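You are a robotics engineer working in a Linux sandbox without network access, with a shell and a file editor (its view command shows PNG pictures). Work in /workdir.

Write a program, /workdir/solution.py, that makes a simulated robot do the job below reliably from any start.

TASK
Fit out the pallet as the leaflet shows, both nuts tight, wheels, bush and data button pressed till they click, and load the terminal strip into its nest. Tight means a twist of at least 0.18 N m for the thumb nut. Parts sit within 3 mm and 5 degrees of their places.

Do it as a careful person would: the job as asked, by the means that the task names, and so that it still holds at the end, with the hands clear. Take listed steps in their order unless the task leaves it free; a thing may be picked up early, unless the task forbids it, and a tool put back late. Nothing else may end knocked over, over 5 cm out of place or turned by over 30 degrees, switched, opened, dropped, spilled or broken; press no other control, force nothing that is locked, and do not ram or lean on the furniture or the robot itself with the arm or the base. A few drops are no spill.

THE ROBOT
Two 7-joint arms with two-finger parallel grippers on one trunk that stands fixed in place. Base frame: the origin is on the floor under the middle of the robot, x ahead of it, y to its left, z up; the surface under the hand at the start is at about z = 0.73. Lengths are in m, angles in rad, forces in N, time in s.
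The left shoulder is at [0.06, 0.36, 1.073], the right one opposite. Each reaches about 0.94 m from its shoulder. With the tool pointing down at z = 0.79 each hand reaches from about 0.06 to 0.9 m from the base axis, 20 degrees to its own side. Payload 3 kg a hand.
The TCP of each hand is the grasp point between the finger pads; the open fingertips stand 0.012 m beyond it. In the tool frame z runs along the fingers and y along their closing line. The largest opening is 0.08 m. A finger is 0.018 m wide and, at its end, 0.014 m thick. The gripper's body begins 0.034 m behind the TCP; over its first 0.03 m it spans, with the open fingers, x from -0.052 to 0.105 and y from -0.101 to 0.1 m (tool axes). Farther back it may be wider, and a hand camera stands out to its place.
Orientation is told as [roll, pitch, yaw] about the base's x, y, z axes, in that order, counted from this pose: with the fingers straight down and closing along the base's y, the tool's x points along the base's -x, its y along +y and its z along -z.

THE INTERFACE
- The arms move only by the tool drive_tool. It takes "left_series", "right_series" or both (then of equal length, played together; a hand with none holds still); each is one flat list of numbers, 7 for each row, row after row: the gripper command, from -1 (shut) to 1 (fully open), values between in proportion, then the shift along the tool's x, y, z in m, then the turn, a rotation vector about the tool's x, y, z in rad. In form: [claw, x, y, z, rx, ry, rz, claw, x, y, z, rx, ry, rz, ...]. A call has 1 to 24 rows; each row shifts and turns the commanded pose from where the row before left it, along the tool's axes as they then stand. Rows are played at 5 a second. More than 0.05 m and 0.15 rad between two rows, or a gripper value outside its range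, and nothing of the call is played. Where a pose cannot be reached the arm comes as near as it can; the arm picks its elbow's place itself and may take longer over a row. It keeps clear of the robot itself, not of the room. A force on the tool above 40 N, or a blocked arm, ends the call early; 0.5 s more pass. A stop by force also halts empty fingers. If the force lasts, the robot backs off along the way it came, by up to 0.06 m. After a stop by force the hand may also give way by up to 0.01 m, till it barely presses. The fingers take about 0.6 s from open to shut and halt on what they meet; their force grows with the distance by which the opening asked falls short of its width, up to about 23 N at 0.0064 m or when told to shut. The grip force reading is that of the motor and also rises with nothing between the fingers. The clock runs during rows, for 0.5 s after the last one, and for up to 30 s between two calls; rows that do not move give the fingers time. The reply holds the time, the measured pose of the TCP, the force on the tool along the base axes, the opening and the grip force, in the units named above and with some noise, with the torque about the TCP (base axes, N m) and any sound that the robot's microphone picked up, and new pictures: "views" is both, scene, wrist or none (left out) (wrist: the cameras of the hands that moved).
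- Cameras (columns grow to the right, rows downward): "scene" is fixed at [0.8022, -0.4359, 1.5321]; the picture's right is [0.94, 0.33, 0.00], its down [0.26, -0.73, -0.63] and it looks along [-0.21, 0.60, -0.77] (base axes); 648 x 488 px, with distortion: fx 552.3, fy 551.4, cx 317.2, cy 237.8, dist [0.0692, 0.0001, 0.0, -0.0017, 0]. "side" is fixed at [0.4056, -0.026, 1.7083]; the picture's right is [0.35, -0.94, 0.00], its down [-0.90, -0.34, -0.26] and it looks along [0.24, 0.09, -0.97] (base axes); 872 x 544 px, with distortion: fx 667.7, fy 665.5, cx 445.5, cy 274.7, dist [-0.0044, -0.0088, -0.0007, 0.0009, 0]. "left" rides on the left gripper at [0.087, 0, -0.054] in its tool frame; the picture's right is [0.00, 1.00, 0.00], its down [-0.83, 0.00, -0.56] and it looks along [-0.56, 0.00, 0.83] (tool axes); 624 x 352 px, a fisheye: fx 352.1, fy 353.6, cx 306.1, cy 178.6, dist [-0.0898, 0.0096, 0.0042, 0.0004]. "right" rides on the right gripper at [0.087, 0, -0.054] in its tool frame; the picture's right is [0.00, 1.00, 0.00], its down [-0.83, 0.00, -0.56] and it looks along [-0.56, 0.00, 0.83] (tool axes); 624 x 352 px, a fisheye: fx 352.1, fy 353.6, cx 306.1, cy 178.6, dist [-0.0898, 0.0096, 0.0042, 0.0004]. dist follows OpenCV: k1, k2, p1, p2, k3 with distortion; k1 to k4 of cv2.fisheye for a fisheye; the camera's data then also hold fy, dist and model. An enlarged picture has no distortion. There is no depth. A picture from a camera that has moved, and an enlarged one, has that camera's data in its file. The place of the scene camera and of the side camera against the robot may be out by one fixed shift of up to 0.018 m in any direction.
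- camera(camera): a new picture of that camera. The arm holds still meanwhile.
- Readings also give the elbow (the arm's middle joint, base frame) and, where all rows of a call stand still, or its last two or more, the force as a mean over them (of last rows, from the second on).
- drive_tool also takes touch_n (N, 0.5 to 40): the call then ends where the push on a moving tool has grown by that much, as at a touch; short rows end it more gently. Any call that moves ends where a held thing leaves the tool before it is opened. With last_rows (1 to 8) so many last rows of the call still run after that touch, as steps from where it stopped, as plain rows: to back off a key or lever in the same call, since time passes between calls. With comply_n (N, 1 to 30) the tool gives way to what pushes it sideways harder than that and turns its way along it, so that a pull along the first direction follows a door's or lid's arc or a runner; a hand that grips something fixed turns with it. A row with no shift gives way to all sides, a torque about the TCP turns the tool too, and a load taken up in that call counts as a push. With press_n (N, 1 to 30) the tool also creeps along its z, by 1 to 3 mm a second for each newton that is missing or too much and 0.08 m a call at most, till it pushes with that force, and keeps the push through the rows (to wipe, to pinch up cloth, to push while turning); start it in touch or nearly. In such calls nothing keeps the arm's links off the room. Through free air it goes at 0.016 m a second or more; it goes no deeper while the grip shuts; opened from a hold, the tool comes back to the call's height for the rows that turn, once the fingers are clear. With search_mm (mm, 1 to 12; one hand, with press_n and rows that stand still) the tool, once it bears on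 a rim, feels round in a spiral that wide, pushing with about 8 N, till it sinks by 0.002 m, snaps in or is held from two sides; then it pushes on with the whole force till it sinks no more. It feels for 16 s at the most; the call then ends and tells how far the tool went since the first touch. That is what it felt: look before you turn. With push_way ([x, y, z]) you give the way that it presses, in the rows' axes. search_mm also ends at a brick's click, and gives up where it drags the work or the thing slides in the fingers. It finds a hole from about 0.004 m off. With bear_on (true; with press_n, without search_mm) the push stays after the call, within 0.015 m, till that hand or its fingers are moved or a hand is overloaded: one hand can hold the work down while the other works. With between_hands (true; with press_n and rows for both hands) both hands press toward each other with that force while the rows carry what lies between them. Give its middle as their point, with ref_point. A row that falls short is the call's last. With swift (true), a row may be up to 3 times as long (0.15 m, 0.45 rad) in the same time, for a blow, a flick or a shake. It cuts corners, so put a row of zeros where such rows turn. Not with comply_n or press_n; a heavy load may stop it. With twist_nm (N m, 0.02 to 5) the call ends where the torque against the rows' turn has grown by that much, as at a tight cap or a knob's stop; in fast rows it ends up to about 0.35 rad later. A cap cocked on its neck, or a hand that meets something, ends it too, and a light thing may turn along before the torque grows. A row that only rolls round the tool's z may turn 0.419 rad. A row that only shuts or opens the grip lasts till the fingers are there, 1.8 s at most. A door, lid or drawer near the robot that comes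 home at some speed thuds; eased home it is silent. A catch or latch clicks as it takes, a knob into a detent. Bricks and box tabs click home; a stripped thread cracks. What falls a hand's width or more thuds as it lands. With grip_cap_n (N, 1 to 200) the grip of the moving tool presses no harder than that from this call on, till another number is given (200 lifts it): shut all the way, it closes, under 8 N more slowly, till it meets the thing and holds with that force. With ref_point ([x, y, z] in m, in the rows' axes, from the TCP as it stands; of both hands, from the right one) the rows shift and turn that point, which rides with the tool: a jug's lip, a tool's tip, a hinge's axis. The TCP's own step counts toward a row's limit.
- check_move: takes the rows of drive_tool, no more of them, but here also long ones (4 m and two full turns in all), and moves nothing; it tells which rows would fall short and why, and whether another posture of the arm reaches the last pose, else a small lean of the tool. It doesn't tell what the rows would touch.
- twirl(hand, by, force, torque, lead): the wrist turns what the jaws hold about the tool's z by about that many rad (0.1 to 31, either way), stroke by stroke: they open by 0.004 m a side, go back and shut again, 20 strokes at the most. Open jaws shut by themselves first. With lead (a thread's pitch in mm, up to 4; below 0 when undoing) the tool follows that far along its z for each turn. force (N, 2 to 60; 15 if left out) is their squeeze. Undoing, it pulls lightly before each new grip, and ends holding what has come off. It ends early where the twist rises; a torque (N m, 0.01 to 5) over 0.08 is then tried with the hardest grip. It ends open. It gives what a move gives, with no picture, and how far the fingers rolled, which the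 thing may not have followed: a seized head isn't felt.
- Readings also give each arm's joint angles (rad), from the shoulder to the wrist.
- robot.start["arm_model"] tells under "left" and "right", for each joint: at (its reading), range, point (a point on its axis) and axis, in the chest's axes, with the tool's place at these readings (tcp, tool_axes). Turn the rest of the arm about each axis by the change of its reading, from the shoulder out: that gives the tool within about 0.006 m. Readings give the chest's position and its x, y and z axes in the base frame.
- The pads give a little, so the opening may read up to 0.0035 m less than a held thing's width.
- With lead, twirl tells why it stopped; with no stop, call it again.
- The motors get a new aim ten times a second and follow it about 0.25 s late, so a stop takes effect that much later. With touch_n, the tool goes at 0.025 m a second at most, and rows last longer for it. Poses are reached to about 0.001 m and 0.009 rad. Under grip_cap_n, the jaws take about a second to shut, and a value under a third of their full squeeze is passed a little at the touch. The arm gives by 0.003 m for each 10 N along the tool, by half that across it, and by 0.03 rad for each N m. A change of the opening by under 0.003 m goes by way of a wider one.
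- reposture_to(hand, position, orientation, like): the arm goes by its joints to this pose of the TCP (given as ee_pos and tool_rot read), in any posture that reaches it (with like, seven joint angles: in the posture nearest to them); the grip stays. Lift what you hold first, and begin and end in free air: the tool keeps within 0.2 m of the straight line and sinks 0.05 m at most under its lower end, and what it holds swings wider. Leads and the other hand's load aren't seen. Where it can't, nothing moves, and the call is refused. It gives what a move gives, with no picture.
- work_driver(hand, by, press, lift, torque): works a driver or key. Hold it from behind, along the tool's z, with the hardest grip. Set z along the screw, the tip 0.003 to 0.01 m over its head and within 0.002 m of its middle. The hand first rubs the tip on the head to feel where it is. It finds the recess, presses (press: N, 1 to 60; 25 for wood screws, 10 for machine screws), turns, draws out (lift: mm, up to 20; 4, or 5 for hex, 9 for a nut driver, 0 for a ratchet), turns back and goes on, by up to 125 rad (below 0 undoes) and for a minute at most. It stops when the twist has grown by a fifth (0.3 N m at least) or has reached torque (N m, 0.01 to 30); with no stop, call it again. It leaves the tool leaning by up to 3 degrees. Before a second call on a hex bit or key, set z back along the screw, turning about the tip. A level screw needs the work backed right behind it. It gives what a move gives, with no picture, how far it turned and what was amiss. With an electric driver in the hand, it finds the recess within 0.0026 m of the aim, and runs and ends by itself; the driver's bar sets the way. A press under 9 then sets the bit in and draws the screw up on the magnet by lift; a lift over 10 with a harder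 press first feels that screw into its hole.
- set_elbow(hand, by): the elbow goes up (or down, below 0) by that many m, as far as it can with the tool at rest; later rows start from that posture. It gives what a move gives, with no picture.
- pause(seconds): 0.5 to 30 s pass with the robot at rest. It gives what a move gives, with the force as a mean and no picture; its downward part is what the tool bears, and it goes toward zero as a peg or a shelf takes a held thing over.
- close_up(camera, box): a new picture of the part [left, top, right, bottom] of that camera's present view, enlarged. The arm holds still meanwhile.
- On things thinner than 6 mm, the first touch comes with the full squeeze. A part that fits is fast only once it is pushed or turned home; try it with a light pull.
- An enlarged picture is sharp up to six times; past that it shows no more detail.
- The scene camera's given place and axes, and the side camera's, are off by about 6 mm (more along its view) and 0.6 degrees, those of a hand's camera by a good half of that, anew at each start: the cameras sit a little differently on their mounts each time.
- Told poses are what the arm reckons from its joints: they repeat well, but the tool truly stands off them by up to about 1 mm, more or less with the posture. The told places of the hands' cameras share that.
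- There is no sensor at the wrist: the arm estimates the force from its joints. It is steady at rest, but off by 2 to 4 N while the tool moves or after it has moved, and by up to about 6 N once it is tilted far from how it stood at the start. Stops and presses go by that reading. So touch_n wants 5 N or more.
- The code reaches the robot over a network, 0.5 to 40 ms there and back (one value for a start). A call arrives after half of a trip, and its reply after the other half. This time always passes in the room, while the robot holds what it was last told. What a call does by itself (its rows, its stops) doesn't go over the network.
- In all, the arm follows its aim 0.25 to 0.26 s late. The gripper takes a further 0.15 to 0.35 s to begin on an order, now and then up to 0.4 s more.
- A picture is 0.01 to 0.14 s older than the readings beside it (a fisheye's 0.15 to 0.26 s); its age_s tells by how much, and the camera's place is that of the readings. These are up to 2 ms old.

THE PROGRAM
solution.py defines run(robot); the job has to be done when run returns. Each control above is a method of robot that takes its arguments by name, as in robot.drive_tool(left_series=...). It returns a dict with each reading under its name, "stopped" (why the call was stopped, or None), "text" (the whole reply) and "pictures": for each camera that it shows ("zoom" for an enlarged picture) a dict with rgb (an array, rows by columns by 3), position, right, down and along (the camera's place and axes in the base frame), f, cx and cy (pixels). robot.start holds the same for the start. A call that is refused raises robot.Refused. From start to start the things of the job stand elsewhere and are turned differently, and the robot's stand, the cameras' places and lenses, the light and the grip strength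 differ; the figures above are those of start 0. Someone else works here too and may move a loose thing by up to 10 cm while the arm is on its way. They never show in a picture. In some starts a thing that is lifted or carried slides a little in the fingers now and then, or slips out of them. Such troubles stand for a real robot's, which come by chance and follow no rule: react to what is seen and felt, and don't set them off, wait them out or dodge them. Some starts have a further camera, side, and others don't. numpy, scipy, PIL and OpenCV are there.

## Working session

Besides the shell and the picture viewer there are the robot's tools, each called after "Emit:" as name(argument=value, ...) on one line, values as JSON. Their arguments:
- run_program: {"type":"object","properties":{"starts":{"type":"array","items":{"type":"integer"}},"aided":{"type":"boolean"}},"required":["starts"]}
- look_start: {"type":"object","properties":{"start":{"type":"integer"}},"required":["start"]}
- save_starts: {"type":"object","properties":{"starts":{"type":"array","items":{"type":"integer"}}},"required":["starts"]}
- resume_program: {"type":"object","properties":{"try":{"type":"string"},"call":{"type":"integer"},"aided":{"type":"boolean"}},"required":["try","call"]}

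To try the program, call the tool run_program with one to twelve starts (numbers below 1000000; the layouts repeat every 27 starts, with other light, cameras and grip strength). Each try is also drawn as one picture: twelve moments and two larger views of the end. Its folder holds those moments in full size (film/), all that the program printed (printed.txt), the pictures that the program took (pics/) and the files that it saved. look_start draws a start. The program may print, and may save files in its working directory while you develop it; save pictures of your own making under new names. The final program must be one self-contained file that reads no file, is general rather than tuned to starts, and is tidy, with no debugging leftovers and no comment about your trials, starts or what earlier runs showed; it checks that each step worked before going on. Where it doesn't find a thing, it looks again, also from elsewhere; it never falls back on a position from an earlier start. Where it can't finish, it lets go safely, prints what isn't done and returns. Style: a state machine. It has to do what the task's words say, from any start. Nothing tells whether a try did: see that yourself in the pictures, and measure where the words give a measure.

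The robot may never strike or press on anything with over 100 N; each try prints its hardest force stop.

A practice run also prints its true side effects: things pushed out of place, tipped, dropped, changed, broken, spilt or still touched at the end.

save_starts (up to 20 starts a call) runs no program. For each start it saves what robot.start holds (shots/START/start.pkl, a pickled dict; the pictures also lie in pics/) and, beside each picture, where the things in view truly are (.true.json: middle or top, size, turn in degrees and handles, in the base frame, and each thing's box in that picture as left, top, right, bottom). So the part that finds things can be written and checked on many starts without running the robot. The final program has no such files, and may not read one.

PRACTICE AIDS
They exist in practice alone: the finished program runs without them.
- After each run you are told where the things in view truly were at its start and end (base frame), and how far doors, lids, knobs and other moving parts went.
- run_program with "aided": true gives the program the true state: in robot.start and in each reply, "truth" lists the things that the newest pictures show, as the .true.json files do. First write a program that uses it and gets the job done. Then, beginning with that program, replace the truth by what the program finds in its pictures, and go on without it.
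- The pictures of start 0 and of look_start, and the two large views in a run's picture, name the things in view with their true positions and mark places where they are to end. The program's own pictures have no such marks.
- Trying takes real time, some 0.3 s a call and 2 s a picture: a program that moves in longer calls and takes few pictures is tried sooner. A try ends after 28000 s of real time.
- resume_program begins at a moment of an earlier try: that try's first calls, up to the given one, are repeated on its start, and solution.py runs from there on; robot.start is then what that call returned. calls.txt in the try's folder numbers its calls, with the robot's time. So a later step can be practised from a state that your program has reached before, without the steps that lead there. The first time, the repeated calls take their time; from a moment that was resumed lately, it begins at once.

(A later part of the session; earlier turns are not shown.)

```bash
cd /workdir && cat src/h_job.py
```

```text
# ---------------------------------------------------------------- looking round the table

# Where a hand's camera looks over the board from: its place in the board's frame.
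FIRST_STATIONS = ((-0.21, 0.27, 0.36), (-0.21, 0, 0.36), (-0.21, -0.24, 0.36))
FURTHER_STATIONS = ((-0.2, -0.36, 0.27), (-0.2, -0.12, 0.27), (-0.2, 0.12, 0.27), (-0.2, 0.36, 0.27),
                    (-0.09, 0.3, 0.3), (-0.09, 0, 0.3), (-0.09, -0.3, 0.3))
SEARCH_ORDER = (NEST, STRIP, NUT, BUTTON, BUSH, WHEEL, FLAG, DOWEL)


def matched(kind, where, like):
    """Of all poses in which a part looks as it does in the first, the nearest to the second."""
    if kind.reversible and where[:3, 2] @ like[:3, 2] < 0:
        where = where @ pose(rotation=about_x(math.pi))
    if kind.spins == ROUND:
        return pose(where[:3, 3], swing(like[:3, 2], where[:3, 2]) @ like[:3, :3])
    poses = spun(kind, [where])
    return poses[turn_between(poses, like).argmin()]


def misfit(kind, where, like):
    """How far, and by what angle, a part is from a pose."""
    change = difference(matched(kind, where, like), like)
    return np.linalg.norm(change[:3]), np.linalg.norm(change[3:])


def seen_standing(kind, where, view, sunk=0.3):
    """The part that the view shows standing in a hole near that pose, give or take so many mm in height."""
    start = view.best_shift(kind.shape, where, 4 * MM)
    return Part(kind, *fit(kind.shape, start, [view], (3, 3, sunk, 1.5, 1.5, 3), (2, 1.5, 1, 0.6, 0.4), prior=where))


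def look_again(arm, bench, part):
    """The part as the arm's camera now sees it near its known place."""
    kind, ground = part.kind, bench.ground()
    view = arm.close_up(part.pose[:3, 3], kind.radius + 12 * MM, bench.near_things(part))
    if bench.in_holder(part):
        return seen_standing(kind, levelled(part.pose), view)
    guesses = [settle(kind, start, view, ground) for start in (part.pose, view.best_shift(kind.shape, part.pose, 6 * MM))]
    if max(score for _, score in guesses) < 0.75:
        where, score = identify(kind, part.pose, view, ground)
        guesses.append((where, score - 0.08))
    return Part(kind, *max(guesses, key=lambda guess: guess[1]))


def search_holders(arm, bench, overview):
    for kind, where in bench.holders():
        known = any(distance(where, part.pose) < 0.01 for part in bench.loose)
        if not known and kind in bench.missing() and overview.shows(apply(where, kind.shape.skin)).all():
            found = seen_standing(kind, where, arm.close_up(where[:3, 3], kind.radius + 12 * MM, bench.near_things()))
            if found.score >= RECOGNISED:
                bench.enter(found)


def search_table(arm, bench, overview, everywhere):
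    """Takes a close look at whatever has the colour and size of a part that is needed."""
    middle, half = ((0.04, 0.02), (0.22, 0.53)) if everywhere else ((0.015, 0.055), (0.185, 0.445))
    plan = Plan(overview, apply(bench.board, [*middle, 6 * MM]), half, MM)
    for shape, where in bench.near_things() + [(LEAFLET, bench.leaflet)]:
        if shape is HOLDERS or shape is LEAFLET or shape is PALLET and not everywhere:
            plan.cover(shape, where)
    known = [(part.kind.shape, part.pose) for part in bench.loose if part.score > 0.8 or part.kind in (DOWEL, FLAG)]
    for shape, where in bench.fitted() + known:
        plan.cover(shape, where)
    ground = bench.ground()
    for kind in SEARCH_ORDER:
        unsure = len(bench.open_seats(kind)) - sum(shape is kind.shape for shape, _ in known)
        for _ in range(unsure + 2 if unsure and (everywhere or kind not in (DOWEL, FLAG)) else 0):
            spot = plan.best_spot(kind)
            if spot is None or unsure == 0:
                break
            view = arm.close_up(spot[:3, 3], kind.radius + 12 * MM, [(HOLDERS, bench.board), (PALLET, bench.pallet)])
            found = Part(kind, *identify(kind, spot, view, ground))
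            plan.colours[kind.colour] &= ~plan.outline(kind.shape, spot, 2 * MM)
            if found.score >= RECOGNISED:
                bench.enter(found)
                plan.cover(kind.shape, found.pose)
                unsure -= found.score > 0.8


def measure_pallet(arm, bench, point, load=()):
    """Takes a wide picture round the point, and refines the pallet's pose by it. Returns the view."""
    view = arm.close_up(point, 0.11, [*bench.fitted(), *load])
    level = pose([*bench.pallet[:2, 3], PLATE_TOP], about_z(yaw_of(bench.pallet)))
    unmoved = fit(PALLET, level, [view], (0.4, 0.4, 0.15, 0.05, 0.05, 0.2), (2, 1.5, 1, 0.6, 0.4))
    moved = fit(PALLET, level, [view], (3, 3, 0.6, 0.1, 0.1, 1.5), (4, 2.5, 1.5, 1, 0.6, 0.4))
    where, score = moved if moved[1] > unmoved[1] + 0.1 else unmoved
    if score > 0.4:
        bench.pallet = where
    elif not load:
        raise Mishap("the pallet is not where it was")
    return view


def measure_seated(view, bench, seat):
    """The part that the view shows in a seat."""
    view.screens = view.screens[:1] + bench.near_things(seat)
    return Part(seat.kind, *fit(seat.kind.shape, seat.on(bench.pallet), [view], (1, 1, 1.5, 2, 2, 2), (1.5, 1, 0.6, 0.4)))


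def sits_right(part, bench, seat):
    shift, angle = misfit(part.kind, part.pose, seat.on(bench.pallet))
    return part.score > 0.45 and shift < 2.5 * MM and angle < 4.5 * DEG


def measure_held(arm, kind, held):
    """How a part sits in the fingers, in the tool's frame, given how it did; it may have swung or slid. None if unclear."""
    tool, pad = arm.pose, pose((0, 0, PAD_POINT * MM))
    view = arm.close_up((tool @ held)[:3, 3], kind.radius + 8 * MM)
    guesses = []
    for angle, slide in itertools.product(range(-36, 37, 6), (0, 2.5, 5, -2.5)):
        start = raised(tool @ pad @ pose(rotation=about_y(angle * DEG)) @ inverse(pad) @ held, -slide * MM)
        where, score = fit(kind.shape, start, [view], (1.5, 0.4, 0.5, 1, 4, 1), (2, 1.2, 0.7, 0.4), axes=tool[:3, :3])
        guesses.append((score - abs(angle) / 400 - abs(slide) / 60, where))
    score, where = max(guesses, key=lambda guess: guess[0])
    return inverse(tool) @ matched(kind, where, tool @ held) if score > 0.4 else None


# ---------------------------------------------------------------- the state machine

class State(Enum):
    FIND_KIT = auto()
    CALIBRATE = auto()
    SURVEY = auto()
    CHOOSE = auto()
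    PULL_PALLET = auto()
    APPROACH = auto()
    GRASP = auto()
    CARRY = auto()
    INSERT = auto()
    SET_DOWN = auto()
    CHECK = auto()
    PRESS = auto()
    TIGHTEN = auto()
    INSPECT = auto()
    RECOVER = auto()
    FINISH = auto()
    END = auto()


MOST_MISHAPS = 12
NUT_RUN = 6  # mm that a nut goes down its stud till it is tight
NUT_GRIP_HEIGHT = 0.0327
NUT_OPENING = (NUT.width + 2 * RELEASE_PLAY) * MM
HALF_TURN = [[0, 0, 0.1 * MM, 0, 0, math.pi / 8]] * 8
LEAST_HALF_TURNS, MOST_HALF_TURNS = 13, 20
NUT_SQUEEZE = 28  # N; the fingers slip round a nut at 0.0115 N m for each N, so at 0.22 N m even with a weak grip


def is_held(arm, width):
    return -3.6 < arm.opening / MM - width < 1.5


def fingers_slip(arm):
    """Turns on in small steps. The fingers ride over the nut's lobes only if it stands up to their twist."""
    openings = []
    for _ in range(9):
        arm.play(arm.own_rows([[0, 0, 0, 0, 0, 5 * DEG]]))
        openings.append(arm.opening)
    return np.ptp(openings) > 0.42 * MM


class Job:
    """Each state is a method of the same name that does its step, checks it and returns the next state."""

    def __init__(self, robot):
        self.robot = robot
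        self.readings = dict(robot.start, clicks=0)
        self.arms = [Arm(robot, hand, self.readings) for hand in HANDS]
        self.bench = Bench()
        self.planner = Planner(self.arms, self.bench)
        self.calibrated = self.approved = False
        self.move = None  # the move under way
        self.held = None  # its part's pose in the tool's frame, while it is held
        self.tries = 0    # of the present step
        self.mishaps = []

    def run(self):
        state = State.FIND_KIT
        while state is not State.END:
            try:
                state = getattr(self, state.name.lower())()
            except (Mishap, self.robot.Refused) as trouble:
                print(f"{state.name}: {trouble}")
                self.mishaps.append(state)
                state = State.RECOVER if len(self.mishaps) < MOST_MISHAPS + 3 else State.END
        undone = [seat.kind.name for seat in self.bench.seats if not seat.done] or ["the last check"]
        print("The pallet is fitted out." if self.approved else "Not done: " + ", ".join(undone))

    def park(self, arm):
        if distance(arm.aim, arm.home) > 0.02:
            arm.follow(route(arm, arm.home, self.bench.terrain()))

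    def travel(self, arm, goal, load=None):
        """Brings one hand over all things to the goal and to rest, with the other one out of its way."""
        for other in self.arms:
            if other is not arm:
                self.park(other)
        arm.follow(route(arm, goal, self.bench.terrain(), load))

    def look_from(self, eye, side):
        """Puts the camera of the hand on that side at a place. Returns the arm and what it sees."""
        arm = self.arms[0 if side >= 0 else 1]
        arm.set_opening(0.08)
        self.travel(arm, pose(eye - TOOL_DOWN @ arm.mount[:3, 3], TOOL_DOWN))
        return arm, arm.overview()

    def look_at_pallet(self, arm, turn_by):
        middle = self.bench.pallet[:3, 3]
        viewpoint = self.planner.viewpoint(arm, middle, 0.24, turn_by)
        if viewpoint is None:
            raise Mishap(f"the {arm.hand} hand has no view of the pallet")
        arm.set_opening(0.08)
        self.travel(arm, viewpoint)
        return middle

    def find_kit(self):
        for eye in np.array([(0.5, 0.085, 1.14), (0.56, 0.085, 1.2), (0.5, -0.12, 1.2), (0.5, 0.28, 1.2)]):
            _, view = self.look_from(eye, eye[1])
            board = find_board(view)
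            pallet = None if board is None else find_pallet(view, board)
            if pallet is not None:
                self.bench.board, self.bench.pallet, self.bench.leaflet = board, pallet, find_leaflet([view], board)
                return State.INSPECT if self.calibrated else State.CALIBRATE
        raise Mishap("the kit's board and the pallet are not to be seen")

    def calibrate(self):
        for arm in reversed(self.arms):
            views = [arm.close_up(self.look_at_pallet(arm, turn_by), 0.11) for turn_by in (0, -1, 1)]
            start, _ = fit(PALLET, self.bench.pallet, views[:1], (10, 10, 0.1, 0.05, 0.05, 3), (12, 8, 5, 3))
            correction, pallet = calibrate(views, PALLET, pose([*start[:2, 3], PLATE_TOP], about_z(yaw_of(start))))
            if agreement(PALLET, pallet, views) < 0.5:
                raise Mishap(f"the {arm.hand} camera's pictures of the pallet do not agree")
            arm.correction, self.bench.pallet = correction, pallet
        self.calibrated = True
        return State.SURVEY

    def survey(self):
        bench = self.bench
        bench.loose = []
        for station in FIRST_STATIONS + FURTHER_STATIONS:
            arm, view = self.look_from(apply(bench.board, station), station[1])
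            if station in FIRST_STATIONS:
                bench.board = fit(BOARD, bench.board, [view], (5, 5, 0.1, 0.05, 0.05, 0.5), (8, 5, 3, 2))[0]
                bench.leaflet = fit(LEAFLET, bench.leaflet, [view], (4, 4, 0.1, 0.05, 0.05, 0.5), (8, 5, 3))[0]
            search_holders(arm, bench, view)
            search_table(arm, bench, view, everywhere=station not in FIRST_STATIONS)
            if not bench.missing() and station not in FIRST_STATIONS[:-1]:
                return State.CHOOSE
        raise Mishap("not found: " + ", ".join(kind.name for kind in bench.missing()))

    def choose(self):
        bench, planner = self.bench, self.planner
        seat = next((seat for seat in bench.seats if not seat.done), None)
        if seat is None:
            return State.INSPECT
        if bench.unfinished():
            return State.TIGHTEN if bench.unfinished().kind is NUT else State.PRESS
        if not any(other.filled for other in bench.seats) and planner.pallet_pull(0.016):
            lane = [(PALLET, shifted(bench.pallet, [-planner.pallet_pull(0.024), 0, 0]))]
            in_lane = [part for part in bench.loose
                       if Terrain(lane).under(apply(part.pose, part.kind.shape.skin), 12).max() > BOARD_TOP]
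            if not in_lane:
                return State.PULL_PALLET
            moves = (planner.fetching(part, None, lane) for part in in_lane)
        else:
            moves = (planner.fetching(*pair) for pair in planner.pairing(bench.parts(seat.kind), bench.open_seats(seat.kind)))
        self.move = next(filter(None, moves), None)
        if self.move is None:
            raise Mishap(f"there is no way to go on with the {seat.kind.name}")
        return State.APPROACH

    def pull_pallet(self):
        """Both hands lift the pallet by its front posts and bring it within easy reach."""
        bench, pull = self.bench, self.planner.pallet_pull(0.024)
        grips = [self.planner.post_grip(arm) for arm in self.arms]
        if any(grip is None for grip in grips):
            raise Mishap("the pallet's posts are out of reach")
        self.park(self.arms[1])
        for arm, grip in zip(self.arms, grips):
            arm.set_opening(0.024)
            arm.follow(route(arm, raised(grip, 0.03), bench.terrain()))
            if arm.feel_to(grip, 9):
                raise Mishap("a finger met something beside the pallet's post")
        for arm in self.arms:
            arm.work_fingers(0)
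            if not 4 * MM < arm.opening < 10 * MM:
                raise Mishap("a hand missed the pallet's post")
        for shift, step in ((5 * MM * UP, 2 * MM), ([-pull, 0, 0], 5 * MM), (-5 * MM * UP, 2 * MM)):
            move_together(self.arms, shift, step)
        bench.pallet = shifted(bench.pallet, [-pull, 0, 0])
        for arm in self.arms:
            arm.work_fingers(0.018)
        move_together(self.arms, 0.05 * UP, 0.02)
        measure_pallet(self.arms[0], bench, self.look_at_pallet(self.arms[0], 0))
        return State.CHOOSE

    def approach(self):
        move = self.move
        arm, part = move.arm, move.part
        arm.set_opening((move.grip.width + 2 * move.play) * MM)
        self.travel(arm, raised(move.pick @ pose((0, 0, -0.025)), 0.025))
        seen = look_again(arm, self.bench, part)
        if seen.score < 0.45:
            raise Mishap(f"the {part.kind.name} is not where it was")
        shift, angle = misfit(part.kind, seen.pose, part.pose)
        move.pick = matched(part.kind, seen.pose, part.pose) @ inverse(part.pose) @ move.pick
        part.pose = seen.pose
        if shift < 2.5 * MM and angle < 6 * DEG:
            return State.GRASP
        self.tries += 1
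        if self.tries > 3:
            raise Mishap(f"the looks at the {part.kind.name} do not agree")
        return State.CHOOSE

    def grasp(self):
        move = self.move
        arm, kind = move.arm, move.part.kind
        self.tries = self.readings["clicks"] = 0
        arm.move(raised(move.pick, 0.022), settle=2)
        if arm.feel_to(move.pick, 9):
            self.planner.failed.append(move.pick)
            raise Mishap(f"a finger met something beside the {kind.name}")
        arm.work_fingers(0)
        if not is_held(arm, move.grip.width):
            raise Mishap(f"the fingers missed the {kind.name}")
        self.bench.loose.remove(move.part)
        self.held = shifted(inverse(move.grip.tool), (inverse(arm.pose) @ move.pick)[:3, 3] * [1, 0, 1])
        arm.move(raised(arm.aim, 0.016), step=0.004)
        return State.CARRY

    def carry(self):
        """Brings the part over its target, and sees how the two lie to each other."""
        move, bench = self.move, self.bench
        arm, kind = move.arm, move.part.kind
        skin = apply(self.held, kind.shape.skin)
        self.travel(arm, raised(move.target, (kind.travel + 12) * MM) @ inverse(self.held), skin)
        if not is_held(arm, move.grip.width):
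            raise Mishap(f"the {kind.name} slipped out of the fingers")
        held = measure_held(arm, kind, self.held)
        if held is None and move.seat:
            raise Mishap(f"the {kind.name} has shifted in the fingers")
        self.held = self.held if held is None else held
        if not move.seat:
            return State.SET_DOWN
        load = [(kind.shape, arm.pose @ self.held)]
        view = measure_pallet(arm, bench, move.target[:3, 3], load)
        target = move.seat.on(bench.pallet)
        if kind is STRIP:
            seat = next(seat for seat in bench.seats if seat.kind is NEST)
            view.screens = view.screens[:1] + load + bench.fitted(seat)
            nest, _ = fit(NEST.shape, seat.on(bench.pallet), [view], (0.7, 0.7, 0.2, 0.1, 0.1, 0.7), (1.2, 0.8, 0.5, 0.4))
            target = nest @ inverse(seat.on(bench.pallet)) @ target
        move.target = matched(kind, target, arm.pose @ self.held)
        goal = move.target @ inverse(self.held)
        if turn_between(goal[None], arm.aim)[0] > 7 * DEG and not self.planner.allows(arm, goal, move.grip.width):
            raise Mishap(f"the {kind.name} has swung too far in the fingers")
        return State.INSERT

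    def insert(self):
        move = self.move
        arm, kind = move.arm, move.part.kind
        goal = move.target @ inverse(self.held)

        def short():
            return (arm.pose[2, 3] - goal[2, 3]) / MM

        def home():
            return self.readings["clicks"] > 0 if kind.clicks else short() < 2

        def stuck():
            return short() < 0.55 * kind.travel and not home()

        arm.move(raised(goal, (kind.travel + 4) * MM), settle=2)
        arm.push_down(goal[2, 3], 6)
        if not home() and not stuck():
            arm.feel_for_hole()
        for force in (12, 20) if kind.clicks else (12,):
            if stuck():
                arm.push_down(goal[2, 3], force)
        if stuck() and not kind.clicks:
            arm.feel_for_hole()
        if home() or stuck() and kind.clicks:
            return self.leave_in_seat()
        arm.move(raised(arm.aim, (kind.travel + 5) * MM), step=0.005)
        self.tries += 1
        if self.tries > 2:
            self.planner.failed.append(move.target @ move.grip.tool)
            raise Mishap(f"the {kind.name} does not go home")
        return State.CARRY

    def leave_in_seat(self):
        seat = self.move.seat
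        seat.filled, seat.efforts, self.tries = True, 0, 0
        seat.done = self.readings["clicks"] > 0 if seat.kind.clicks else seat.kind is not NUT
        self.let_go()
        return State.PRESS if seat.kind.clicks and not seat.done else State.CHECK

    def let_go(self):
        arm = self.move.arm
        arm.work_fingers((self.move.grip.width + 2 * RELEASE_PLAY) * MM)
        self.held = None
        arm.move(raised(arm.aim, 0.015), raised(arm.aim, 0.045), step=0.012, settle=3)

    def set_down(self):
        move = self.move
        arm, kind = move.arm, move.part.kind
        goal = matched(kind, move.target, arm.pose @ self.held) @ inverse(self.held)
        arm.move(raised(goal, 0.015))
        arm.push_down(goal[2, 3], 6)
        if self.bench.in_holder(Part(kind, move.target)) and arm.pose[2, 3] > goal[2, 3] + 3 * MM:
            arm.feel_for_hole()
        self.let_go()
        part = Part(kind, righted(kind, levelled(move.target)))
        self.bench.loose.append(part)
        seen = look_again(arm, self.bench, part)
        if seen.score < 0.45:
            raise Mishap(f"the {kind.name} did not stay where it was put")
        part.pose = seen.pose
        return State.CHOOSE

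    def check(self):
        bench, seat = self.bench, self.move.seat
        view = measure_pallet(self.move.arm, bench, seat.on(bench.pallet)[:3, 3])
        if not sits_right(measure_seated(view, bench, seat), bench, seat):
            raise Mishap(f"the {seat.kind.name} does not show in its seat")
        return State.CHOOSE

    def press(self):
        """Presses with the fingertips on a part that is in its seat but has not clicked."""
        seat = self.bench.unfinished()
        arm, goal = self.planner.pressing(seat)
        arm.set_opening(PRESS_OPENING * MM)
        self.travel(arm, raised(goal, 0.015))
        self.readings["clicks"] = 0
        for force in (12, 22):
            if not self.readings["clicks"]:
                arm.push_down(goal[2, 3], force)
        down = arm.pose[2, 3] < goal[2, 3] + 1.5 * MM
        arm.move(raised(goal, 0.04), step=0.012)
        seat.efforts += 1
        if not self.readings["clicks"] and not (down and seat.efforts > 1):
            raise Mishap(f"the {seat.kind.name} does not click")
        seat.done = True
        return State.CHOOSE

    def tighten(self):
        bench, seat = self.bench, self.bench.unfinished()
        point = apply(bench.pallet, [*np.array(seat.at) * MM, NUT_GRIP_HEIGHT])
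        arm = min(self.arms, key=lambda arm: np.linalg.norm(arm.shoulder - point))
        rotation = tool_rotation(arm.bearing(point) + arm.side * np.mean(arm.roll_range) + math.pi / 2)
        arm.set_opening(NUT_OPENING)
        self.travel(arm, raised(pose(point, rotation), 0.035))
        measure_pallet(arm, bench, point)
        start = pose(apply(bench.pallet, [*np.array(seat.at) * MM, NUT_GRIP_HEIGHT]), rotation)
        arm.move(raised(start, 0.02), settle=2)
        if arm.feel_to(start, 9):
            raise Mishap("a finger met something beside the thumb nut")
        if not any(self.half_turn(arm, start, seat) for _ in range(MOST_HALF_TURNS)):
            raise Mishap("the thumb nut does not come tight")
        arm.move(raised(start, 0.015), raised(start, 0.04), step=0.012, settle=3)
        if not sits_right(measure_seated(measure_pallet(arm, bench, point), bench, seat), bench, seat):
            raise Mishap("the thumb nut is not down on the nest")
        seat.done = True
        return State.CHOOSE

    @staticmethod
    def half_turn(arm, start, seat):
        """Grips the nut, turns it, lets go and turns back. Returns whether it has proved tight."""
        arm.set_opening(0)
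        arm.play(arm.still(1) + arm.own_rows(HALF_TURN), grip_cap_n=NUT_SQUEEZE)
        seat.efforts += 1
        seat.height = NUT.seated - NUT_RUN * min(seat.efforts / LEAST_HALF_TURNS, 1)
        gripped = is_held(arm, NUT.width)
        tight = gripped and seat.efforts >= LEAST_HALF_TURNS and fingers_slip(arm)
        arm.set_opening(NUT_OPENING)
        arm.play(arm.still(1) + arm.rows_back(start))
        if not gripped:
            raise Mishap("the thumb nut is not in the fingers")
        return tight

    def inspect(self):
        """Looks the pallet over from several sides; a seat that is empty from all of them is opened again."""
        bench = self.bench
        doubtful = [seat for seat in bench.seats if seat.filled]
        for arm, turn_by in itertools.product(self.arms, (0, -1, 1)):
            view = measure_pallet(arm, bench, self.look_at_pallet(arm, turn_by))
            doubtful = [seat for seat in doubtful if not sits_right(measure_seated(view, bench, seat), bench, seat)]
            if not doubtful:
                break
        for seat in doubtful:
            seat.filled, seat.done, seat.height = False, False, seat.kind.seated
        self.approved = all(seat.done for seat in bench.seats)
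        return State.FINISH if self.approved else State.SURVEY

    def recover(self):
        """Puts down what is still held, gets the hands clear, and takes stock."""
        self.planner.doubt += 0.5
        self.tries = 0
        if self.held is not None and self.move.seat and self.readings["clicks"]:
            return self.leave_in_seat()
        if self.held is not None and is_held(self.move.arm, self.move.grip.width):
            return self.put_aside()
        self.held = None
        for arm in self.arms:
            if arm.pose[2, 3] < PLATE_TOP + 0.06:
                arm.work_fingers(max(arm.opening + 6 * MM, (arm.claw + 1) * 0.04))
                arm.move(raised(arm.aim, 0.05), step=0.012, settle=2)
        if self.approved or len(self.mishaps) >= MOST_MISHAPS:
            return State.FINISH
        return State.INSPECT if self.calibrated and self.mishaps[-1] is not State.INSPECT else State.FIND_KIT

    def put_aside(self):
        move, terrain = self.move, self.bench.terrain()
        for spots in self.planner.stopovers(move.part, ()):
            cost, target = self.planner.placing(move.arm, move.part.kind, move.grip, terrain, spots, move.arm.aim)
            if np.isfinite(cost):
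                break
        else:
            target = move.pick @ inverse(move.grip.tool)
        move.target, move.seat = target, None
        return State.CARRY

    def finish(self):
        for arm in self.arms:
            self.park(arm)
        return State.END


def run(robot):
    Job(robot).run()
```

```bash
cd /workdir && cat src/d_arm.py src/e_bench.py
```

```text
# ---------------------------------------------------------------- the arms

class Mishap(Exception):
    """A step did not work out; the state machine takes stock and goes on from there."""


WRIST_BEHIND, WRIST_ASIDE = 0.207, 0.088
UPPER_ARM, FOREARM = 0.327, 0.393
LONGEST_SHIFT, LONGEST_TURN, LONGEST_ROLL, MOST_ROWS = 0.045, 0.14, 0.4, 24
GIVE_PER_NEWTON = 0.3 * MM
STAGE, ELBOW_STRAY = 7, 0.05


class Arm:
    """One arm: where it stands, where it was told to go, what it reaches, and its camera."""

    def __init__(self, robot, hand, readings):
        self.robot, self.hand, self.readings = robot, hand, readings
        self.side = 1 if hand == "left" else -1
        model = robot.start["arm_model"][hand]
        self.shoulder = np.array(robot.start["chest position"]) + model["point"][0]
        self.roll_range = model["range"][6]
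        self.aim = self.pose
        self.claw = 1.0
        self.camera = View(robot.start["pictures"][hand])
        self.mount = inverse(self.pose) @ self.camera.told
        self.correction = np.eye(4)
        self.home = pose((0.42, 0.4 * self.side, 1.03), TOOL_DOWN)

    @property
    def pose(self):
        rotation = Rotation.from_euler("xyz", self.readings[self.hand + "_tool_rot"]).as_matrix()
        return pose(self.readings[self.hand + "_ee_pos"], rotation @ TOOL_DOWN)

    @property
    def opening(self):
        return self.readings[self.hand + "_opening"]

    def posture(self, poses):
        """For tool poses, with the elbow up: the reach to spare, the last joint's angle and the wrist's place."""
        axis = poses[:, :3, 2]
        flange, elbow = poses[:, :3, 3] - WRIST_BEHIND * axis, self.shoulder
        for _ in range(3):
            aside = unit(square_to(elbow - flange, axis))
            wrist = flange + WRIST_ASIDE * aside
            span = np.linalg.norm(wrist - self.shoulder, axis=1, keepdims=True)
            along = np.minimum((UPPER_ARM ** 2 - FOREARM ** 2 + span ** 2) / (2 * span), UPPER_ARM)
            outward = (wrist - self.shoulder) / span
            elbow = self.shoulder + along * outward + np.sqrt(UPPER_ARM ** 2 - along ** 2) * unit(square_to(UP, outward))
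        inward = unit(square_to(self.shoulder - flange, UP))
        bent = ((unit(wrist - elbow) * axis).sum(1) < math.cos(20 * DEG)) & ((aside * inward).sum(1) > 0.3)
        roll = self.side * np.arctan2((aside * poses[:, :3, 1]).sum(1), (aside * poses[:, :3, 0]).sum(1))
        middle = np.mean(self.roll_range)
        return np.where(bent, UPPER_ARM + FOREARM - span[:, 0], -1), middle + wrap(roll - middle), wrist

    def bearing(self, point):
        return math.atan2(point[1] - self.shoulder[1], point[0] - self.shoulder[0])

    def way(self, goal, shares):
        """Poses on the straight way to the goal, turning the way round that the last joint allows."""
        ends = []
        for end in (self.aim, goal):
            lean = swing(-UP, end[:3, 2])
            _, (roll,), (wrist,) = self.posture(end[None])
            about = self.bearing(wrist) + self.side * roll
            yaw = about + wrap(yaw_of(lean.T @ end[:3, :3] @ TOOL_DOWN) - about)
            ends.append(np.r_[end[:3, 3], turn_vector(lean), yaw])
        steps = (ends[0] + share * (ends[1] - ends[0]) for share in shares)
        return np.array([pose(step[:3], turn(step[3:6]) @ tool_rotation(step[6])) for step in steps])

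    def note(self, reply):
        """Keeps the readings of a reply and counts the clicks heard."""
        self.readings.update({key: value for key, value in reply.items() if key.startswith(HANDS)})
        self.readings["clicks"] += len(re.findall(r"heard: .*(snap|click)", reply["text"]))
        return reply

    def set_opening(self, width):
        self.claw = float(np.clip(width / 0.04 - 1, -1, 1))

    def still(self, count):
        return [[self.claw] + [0.0] * 6] * count

    def rows_to(self, goal, step=LONGEST_SHIFT, turn_step=LONGEST_TURN):
        """Rows that take the commanded pose straight to the goal."""
        start, rows = self.aim, []
        change = difference(goal, start)
        count = max(1, math.ceil(np.linalg.norm(change[:3]) / step), math.ceil(np.linalg.norm(change[3:]) / turn_step))
        for index in range(1, count + 1):
            local = inverse(self.aim) @ nudged(start, change * index / count)
            rows += self.own_rows([np.r_[local[:3, 3], turn_vector(local[:3, :3])]])
        return rows

    def rows_back(self, start):
        """Rows that undo a roll of up to half a turn about the tool's z, and end at the start."""
        angle = wrap(yaw_of(inverse(start) @ self.aim) - math.pi / 2) + math.pi / 2
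        count = math.ceil(abs(angle) / LONGEST_ROLL + 1e-6)
        rows = self.own_rows([[0, 0, 0, 0, 0, -angle / count]] * count)
        return rows + self.rows_to(start)

    def own_rows(self, steps):
        """Rows for shifts and turns along the tool's own axes."""
        steps = np.round(steps, 4)
        for step in steps:
            self.aim = self.aim @ pose(step[:3], turn(step[3:]))
        return [[self.claw, *step] for step in steps.tolist()]

    def play(self, rows, **options):
        """Plays rows. Returns whether they were stopped as the options ask; any other stop is a mishap."""
        for first in range(0, len(rows), MOST_ROWS):
            series = [number for row in rows[first:first + MOST_ROWS] for number in row]
            reply = self.note(self.robot.drive_tool(**{self.hand + "_series": series}, **options))
            stop = reply["stopped"] or ("out of reach" if "out of reach" in reply["text"] else None)
            if stop or "press_n" in options:
                self.aim = self.pose
            if stop and not (options and re.search("asked|sank|feel|felt|search", stop)):
                raise Mishap(f"the {self.hand} arm was {stop}")
            if stop:
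                return True
        return False

    def move(self, *goals, step=LONGEST_SHIFT, settle=0):
        """Moves through free air, then rests for some rows."""
        self.play([row for goal in goals for row in self.rows_to(goal, step)] + self.still(settle))
        if settle:
            error = difference(self.pose, self.aim)
            self.aim = nudged(self.aim, error * (1 if np.linalg.norm(error[:3]) > 1.5 * MM else 0.3))

    def follow(self, waypoints):
        """Goes a longer way in stages and comes to rest. An elbow that wanders off to one side is put back up."""
        for first in range(0, len(waypoints), STAGE):
            self.move(*waypoints[first:first + STAGE], settle=3 if first + STAGE >= len(waypoints) else 0)
            _, _, (wrist,) = self.posture(self.pose[None])
            across = unit(np.cross(UP, wrist - self.shoulder))
            if abs((self.readings[self.hand + "_elbow"] - self.shoulder) @ across) > ELBOW_STRAY:
                self.note(self.robot.set_elbow(hand=self.hand, by=0.2))

    def feel_to(self, goal, force, step=0.004):
        """Moves to the goal unless something pushes back with that force first. Returns whether it did."""
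        way = unit(difference(goal, self.aim)[:3])
        touched = self.play(self.rows_to(goal, step), touch_n=force)
        if touched:
            self.aim = shifted(goal, way * (way @ difference(self.pose, goal)[:3]))
        return touched

    def push_down(self, height, force):
        """Goes straight down to bear with that force on something expected at that height."""
        depth = max(self.aim[2, 3] - height, 0) + force * GIVE_PER_NEWTON + 2 * MM
        return self.feel_to(raised(self.aim, -depth), force, step=0.003)

    def feel_for_hole(self):
        """Bears down lightly and circles till what is held sinks in."""
        self.play(self.still(2), press_n=9, search_mm=3, push_way=(-self.aim[2, :3]).tolist())

    def work_fingers(self, width, squeeze=200):
        self.set_opening(width)
        self.play(self.still(1), grip_cap_n=squeeze)

    def looking_at(self, point, reach, rotation):
        """The tool's pose, turned so, that has the point in the middle of the picture at that distance."""
        return pose(point - rotation @ apply(self.mount, [0, 0, reach]), rotation)

    def view_of(self, picture, screens=()):
        view = View(picture, self.correction)
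        view.screens = [(hand_shape(self.opening), self.pose), *screens]
        return view

    def overview(self):
        return self.view_of(self.robot.camera(camera=self.hand)["pictures"][self.hand])

    def close_up(self, point, radius, screens=()):
        """An enlarged picture of a ball round the point, with the things that may hide some of it."""
        camera = self.camera
        local = apply(inverse(self.pose @ self.mount @ self.correction), [point])
        half = np.clip(radius / np.linalg.norm(local) * camera.focal[0], 52, camera.size[1] / 2)
        middle = np.clip(pixels_of(local, camera.focal, camera.centre, camera.lens)[0], half, camera.size - half)
        box = np.r_[middle - half, middle + half].round().astype(int).tolist()
        return self.view_of(self.robot.close_up(camera=self.hand, box=box)["pictures"]["zoom"], screens)


def move_together(arms, shift, step):
    """Shifts both hands alike."""
    rows = {arm.hand + "_series": arm.rows_to(shifted(arm.aim, shift), step) + arm.still(1) for arm in arms}
    count = max(map(len, rows.values()))
    series = {key: sum(own + own[-1:] * (count - len(own)), []) for key, own in rows.items()}
    if arms[0].note(arms[0].robot.drive_tool(**series))["stopped"]:
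        for arm in arms:
            arm.aim = arm.pose
        raise Mishap("the hands were stopped as they moved together")


# ---------------------------------------------------------------- what stands on the table

TABLE_TOP = 0.73
BOARD_TOP = TABLE_TOP + BOARD_THICKNESS * MM
PLATE_TOP = BOARD_TOP + PLATE_THICKNESS * MM
PALLET, BOARD, HOLDERS = pallet_shape(), board_shape(), holders_shape()
LEAFLET, SURROUNDINGS = leaflet_shape(), surroundings_shape()
BOARD_SLAB = Shape(10).block(*BOARD_HALF, -BOARD_THICKNESS, 0)
ROUND = 24


@dataclass(frozen=True, eq=False)
class Kind:
    """A sort of part. Lengths are in mm, in its own frame, where z is up once it is fitted."""
    name: str
    shape: Shape
    colour: str
    spins: int     # how many turns about z leave it looking the same
    width: float   # along x, where it is gripped
    floor: float   # the fingers stay above this z
    seats: tuple   # its places on the pallet
    seated: float  # its origin's height over the plate there
    travel: float  # how far it slides from the first touch to there
    clicks: bool = False
    reversible: bool = False
    rights_itself: float = 0  # let go at this many degrees from upright, it surely ends upright

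    @cached_property
    def radius(self):
        return np.linalg.norm(np.vstack(self.shape.hulls()), axis=1).max()


DOWEL = Kind("dowel", dowel_shape(), "grey", ROUND, 8, -3, DOWEL_HOLES, 8.4, 9, reversible=True)
NEST = Kind("nest", nest_shape(), "black", 1, 56, -8, ((0, 0),), 8.1, 29)
NUT = Kind("thumb nut", nut_shape(), "yellow", ROUND, 26, -6, STUDS, 32.3, 7, rights_itself=22)
WHEEL = Kind("wheel", wheel_shape(), "white", ROUND, 26, -6, POSTS, 8.7, 12, clicks=True, reversible=True, rights_itself=28)
BUTTON = Kind("data button", button_shape(), "blue", ROUND, 24, -5.5, (BUTTON_HOLE,), 6.2, 9, clicks=True, rights_itself=8)
BUSH = Kind("bush", bush_shape(), "red", ROUND, 18, -6, (BUSH_HOLE,), 6.7, 9, clicks=True, rights_itself=10)
FLAG = Kind("flag", flag_shape(), "yellow", 2, 4, 2, (FLAG_SLOT,), 8, 9, reversible=True)
STRIP = Kind("terminal strip", strip_shape(), "orange", 2, 30, -2, (POCKET,), 18.7, 6)
LEAFLET_ORDER = (DOWEL, NEST, NUT, WHEEL, BUTTON, BUSH, FLAG, STRIP)


@dataclass(eq=False)
class Part:
    kind: Kind
    pose: np.ndarray
    score: float = 1.0

    @property
    def tilt(self):
        return angle_between(self.pose[:3, 2], UP)


@dataclass(eq=False)
class Seat:
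    """A place on the pallet, and how far the work there has got."""
    kind: Kind
    at: tuple
    height: float
    filled: bool = False
    done: bool = False
    efforts: int = 0  # half turns or presses given to its part

    def on(self, pallet):
        return pallet @ pose(np.array([*self.at, self.height]) * MM)


class Terrain:
    """The height of whatever stands at each spot of the table."""
    CORNER = np.array([0.35, -0.65])
    CELLS = (850, 1450)

    def __init__(self, things):
        self.heights = np.full(self.CELLS, TABLE_TOP, np.float32)
        hulls = [apply(where, hull) for shape, where in things for hull in shape.hulls()]
        for hull in sorted(hulls, key=lambda corners: corners[:, 2].max()):
            outline = cv2.convexHull(((hull[:, 1::-1] - self.CORNER[::-1]) / MM).round().astype(np.int32))
            cv2.fillConvexPoly(self.heights, outline, float(hull[:, 2].max()))
        self.widened = {0: self.heights}

    def under(self, points, margin=0):
        """The greatest height within margin mm of each point; with a margin below 0, the least."""
        if margin not in self.widened:
            spread, square = (cv2.dilate if margin > 0 else cv2.erode), round(0.41 * abs(margin))
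            self.widened[margin] = spread(spread(self.heights, np.ones((2 * square + 1,) * 2, np.uint8)),
                                          cv2.getStructuringElement(cv2.MORPH_CROSS, (3, 3)),
                                          iterations=abs(margin) - square)
        cell = np.clip(((points[..., :2] - self.CORNER) / MM + 0.5).astype(int), 0, np.array(self.CELLS) - 1)
        return self.widened[margin][cell[..., 0], cell[..., 1]]

    def gap(self, points, margin=0):
        return (points[..., 2] - self.under(points, margin)).min(-1)


class Bench:
    """All that is known of the table."""

    def __init__(self):
        self.board = self.pallet = self.leaflet = None
        self.loose = []
        self.seats = [Seat(kind, at, kind.seated) for kind in LEAFLET_ORDER for at in kind.seats]

    def fitted(self, without=None):
        return [(seat.kind.shape, seat.on(self.pallet)) for seat in self.seats if seat.filled and seat is not without]

    def holders(self):
        """The kinds that stand in holders on the board, each with its pose there."""
        places = [(DOWEL, (*at, 18)) for at in DOWEL_HOLDERS] + [(FLAG, (*FLAG_HOLDER, 17))]
        return [(kind, self.board @ pose(np.array(place) * MM)) for kind, place in places]

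    def in_holder(self, part):
        return part.tilt < 12 * DEG and any(distance(where, part.pose) < 8 * MM for _, where in self.holders())

    def near_things(self, without=None):
        """What stands on the board, less one part or seat."""
        loose = [(part.kind.shape, part.pose) for part in self.loose if part is not without]
        return [(HOLDERS, self.board), (PALLET, self.pallet)] + self.fitted(without) + loose

    def things(self, without=None):
        if self.board is None:
            return []
        return [(BOARD_SLAB, self.board), (LEAFLET, self.leaflet), (SURROUNDINGS, self.board)] + self.near_things(without)

    def open_seats(self, kind):
        return [seat for seat in self.seats if seat.kind is kind and not seat.filled]

    def unfinished(self):
        """A seat whose part is in but not yet fast, or None."""
        return next((seat for seat in self.seats if seat.filled and not seat.done), None)

    def parts(self, kind):
        return [part for part in self.loose if part.kind is kind]

    def missing(self):
        """The kinds of which fewer parts are known than are still needed."""
        return [kind for kind in LEAFLET_ORDER if len(self.parts(kind)) < len(self.open_seats(kind))]

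    def enter(self, part):
        """Notes a part. Of two that would stand in one place, or of too many, the less clear is dropped."""
        kept = []
        for other in sorted([*self.loose, part], key=lambda known: -known.score):
            apart = all(distance(other.pose, known.pose) > 0.3 * (other.kind.width + known.kind.width) * MM for known in kept)
            if apart and sum(known.kind is other.kind for known in kept) < len(self.open_seats(other.kind)):
                kept.append(other)
        self.loose = kept

    def terrain(self, without=None, more=()):
        return Terrain(self.things(without) + list(more))

    def ground(self):
        """What a loose part can lie on."""
        return Terrain([(BOARD_SLAB, self.board), (PALLET, self.pallet)] + self.fitted())
```

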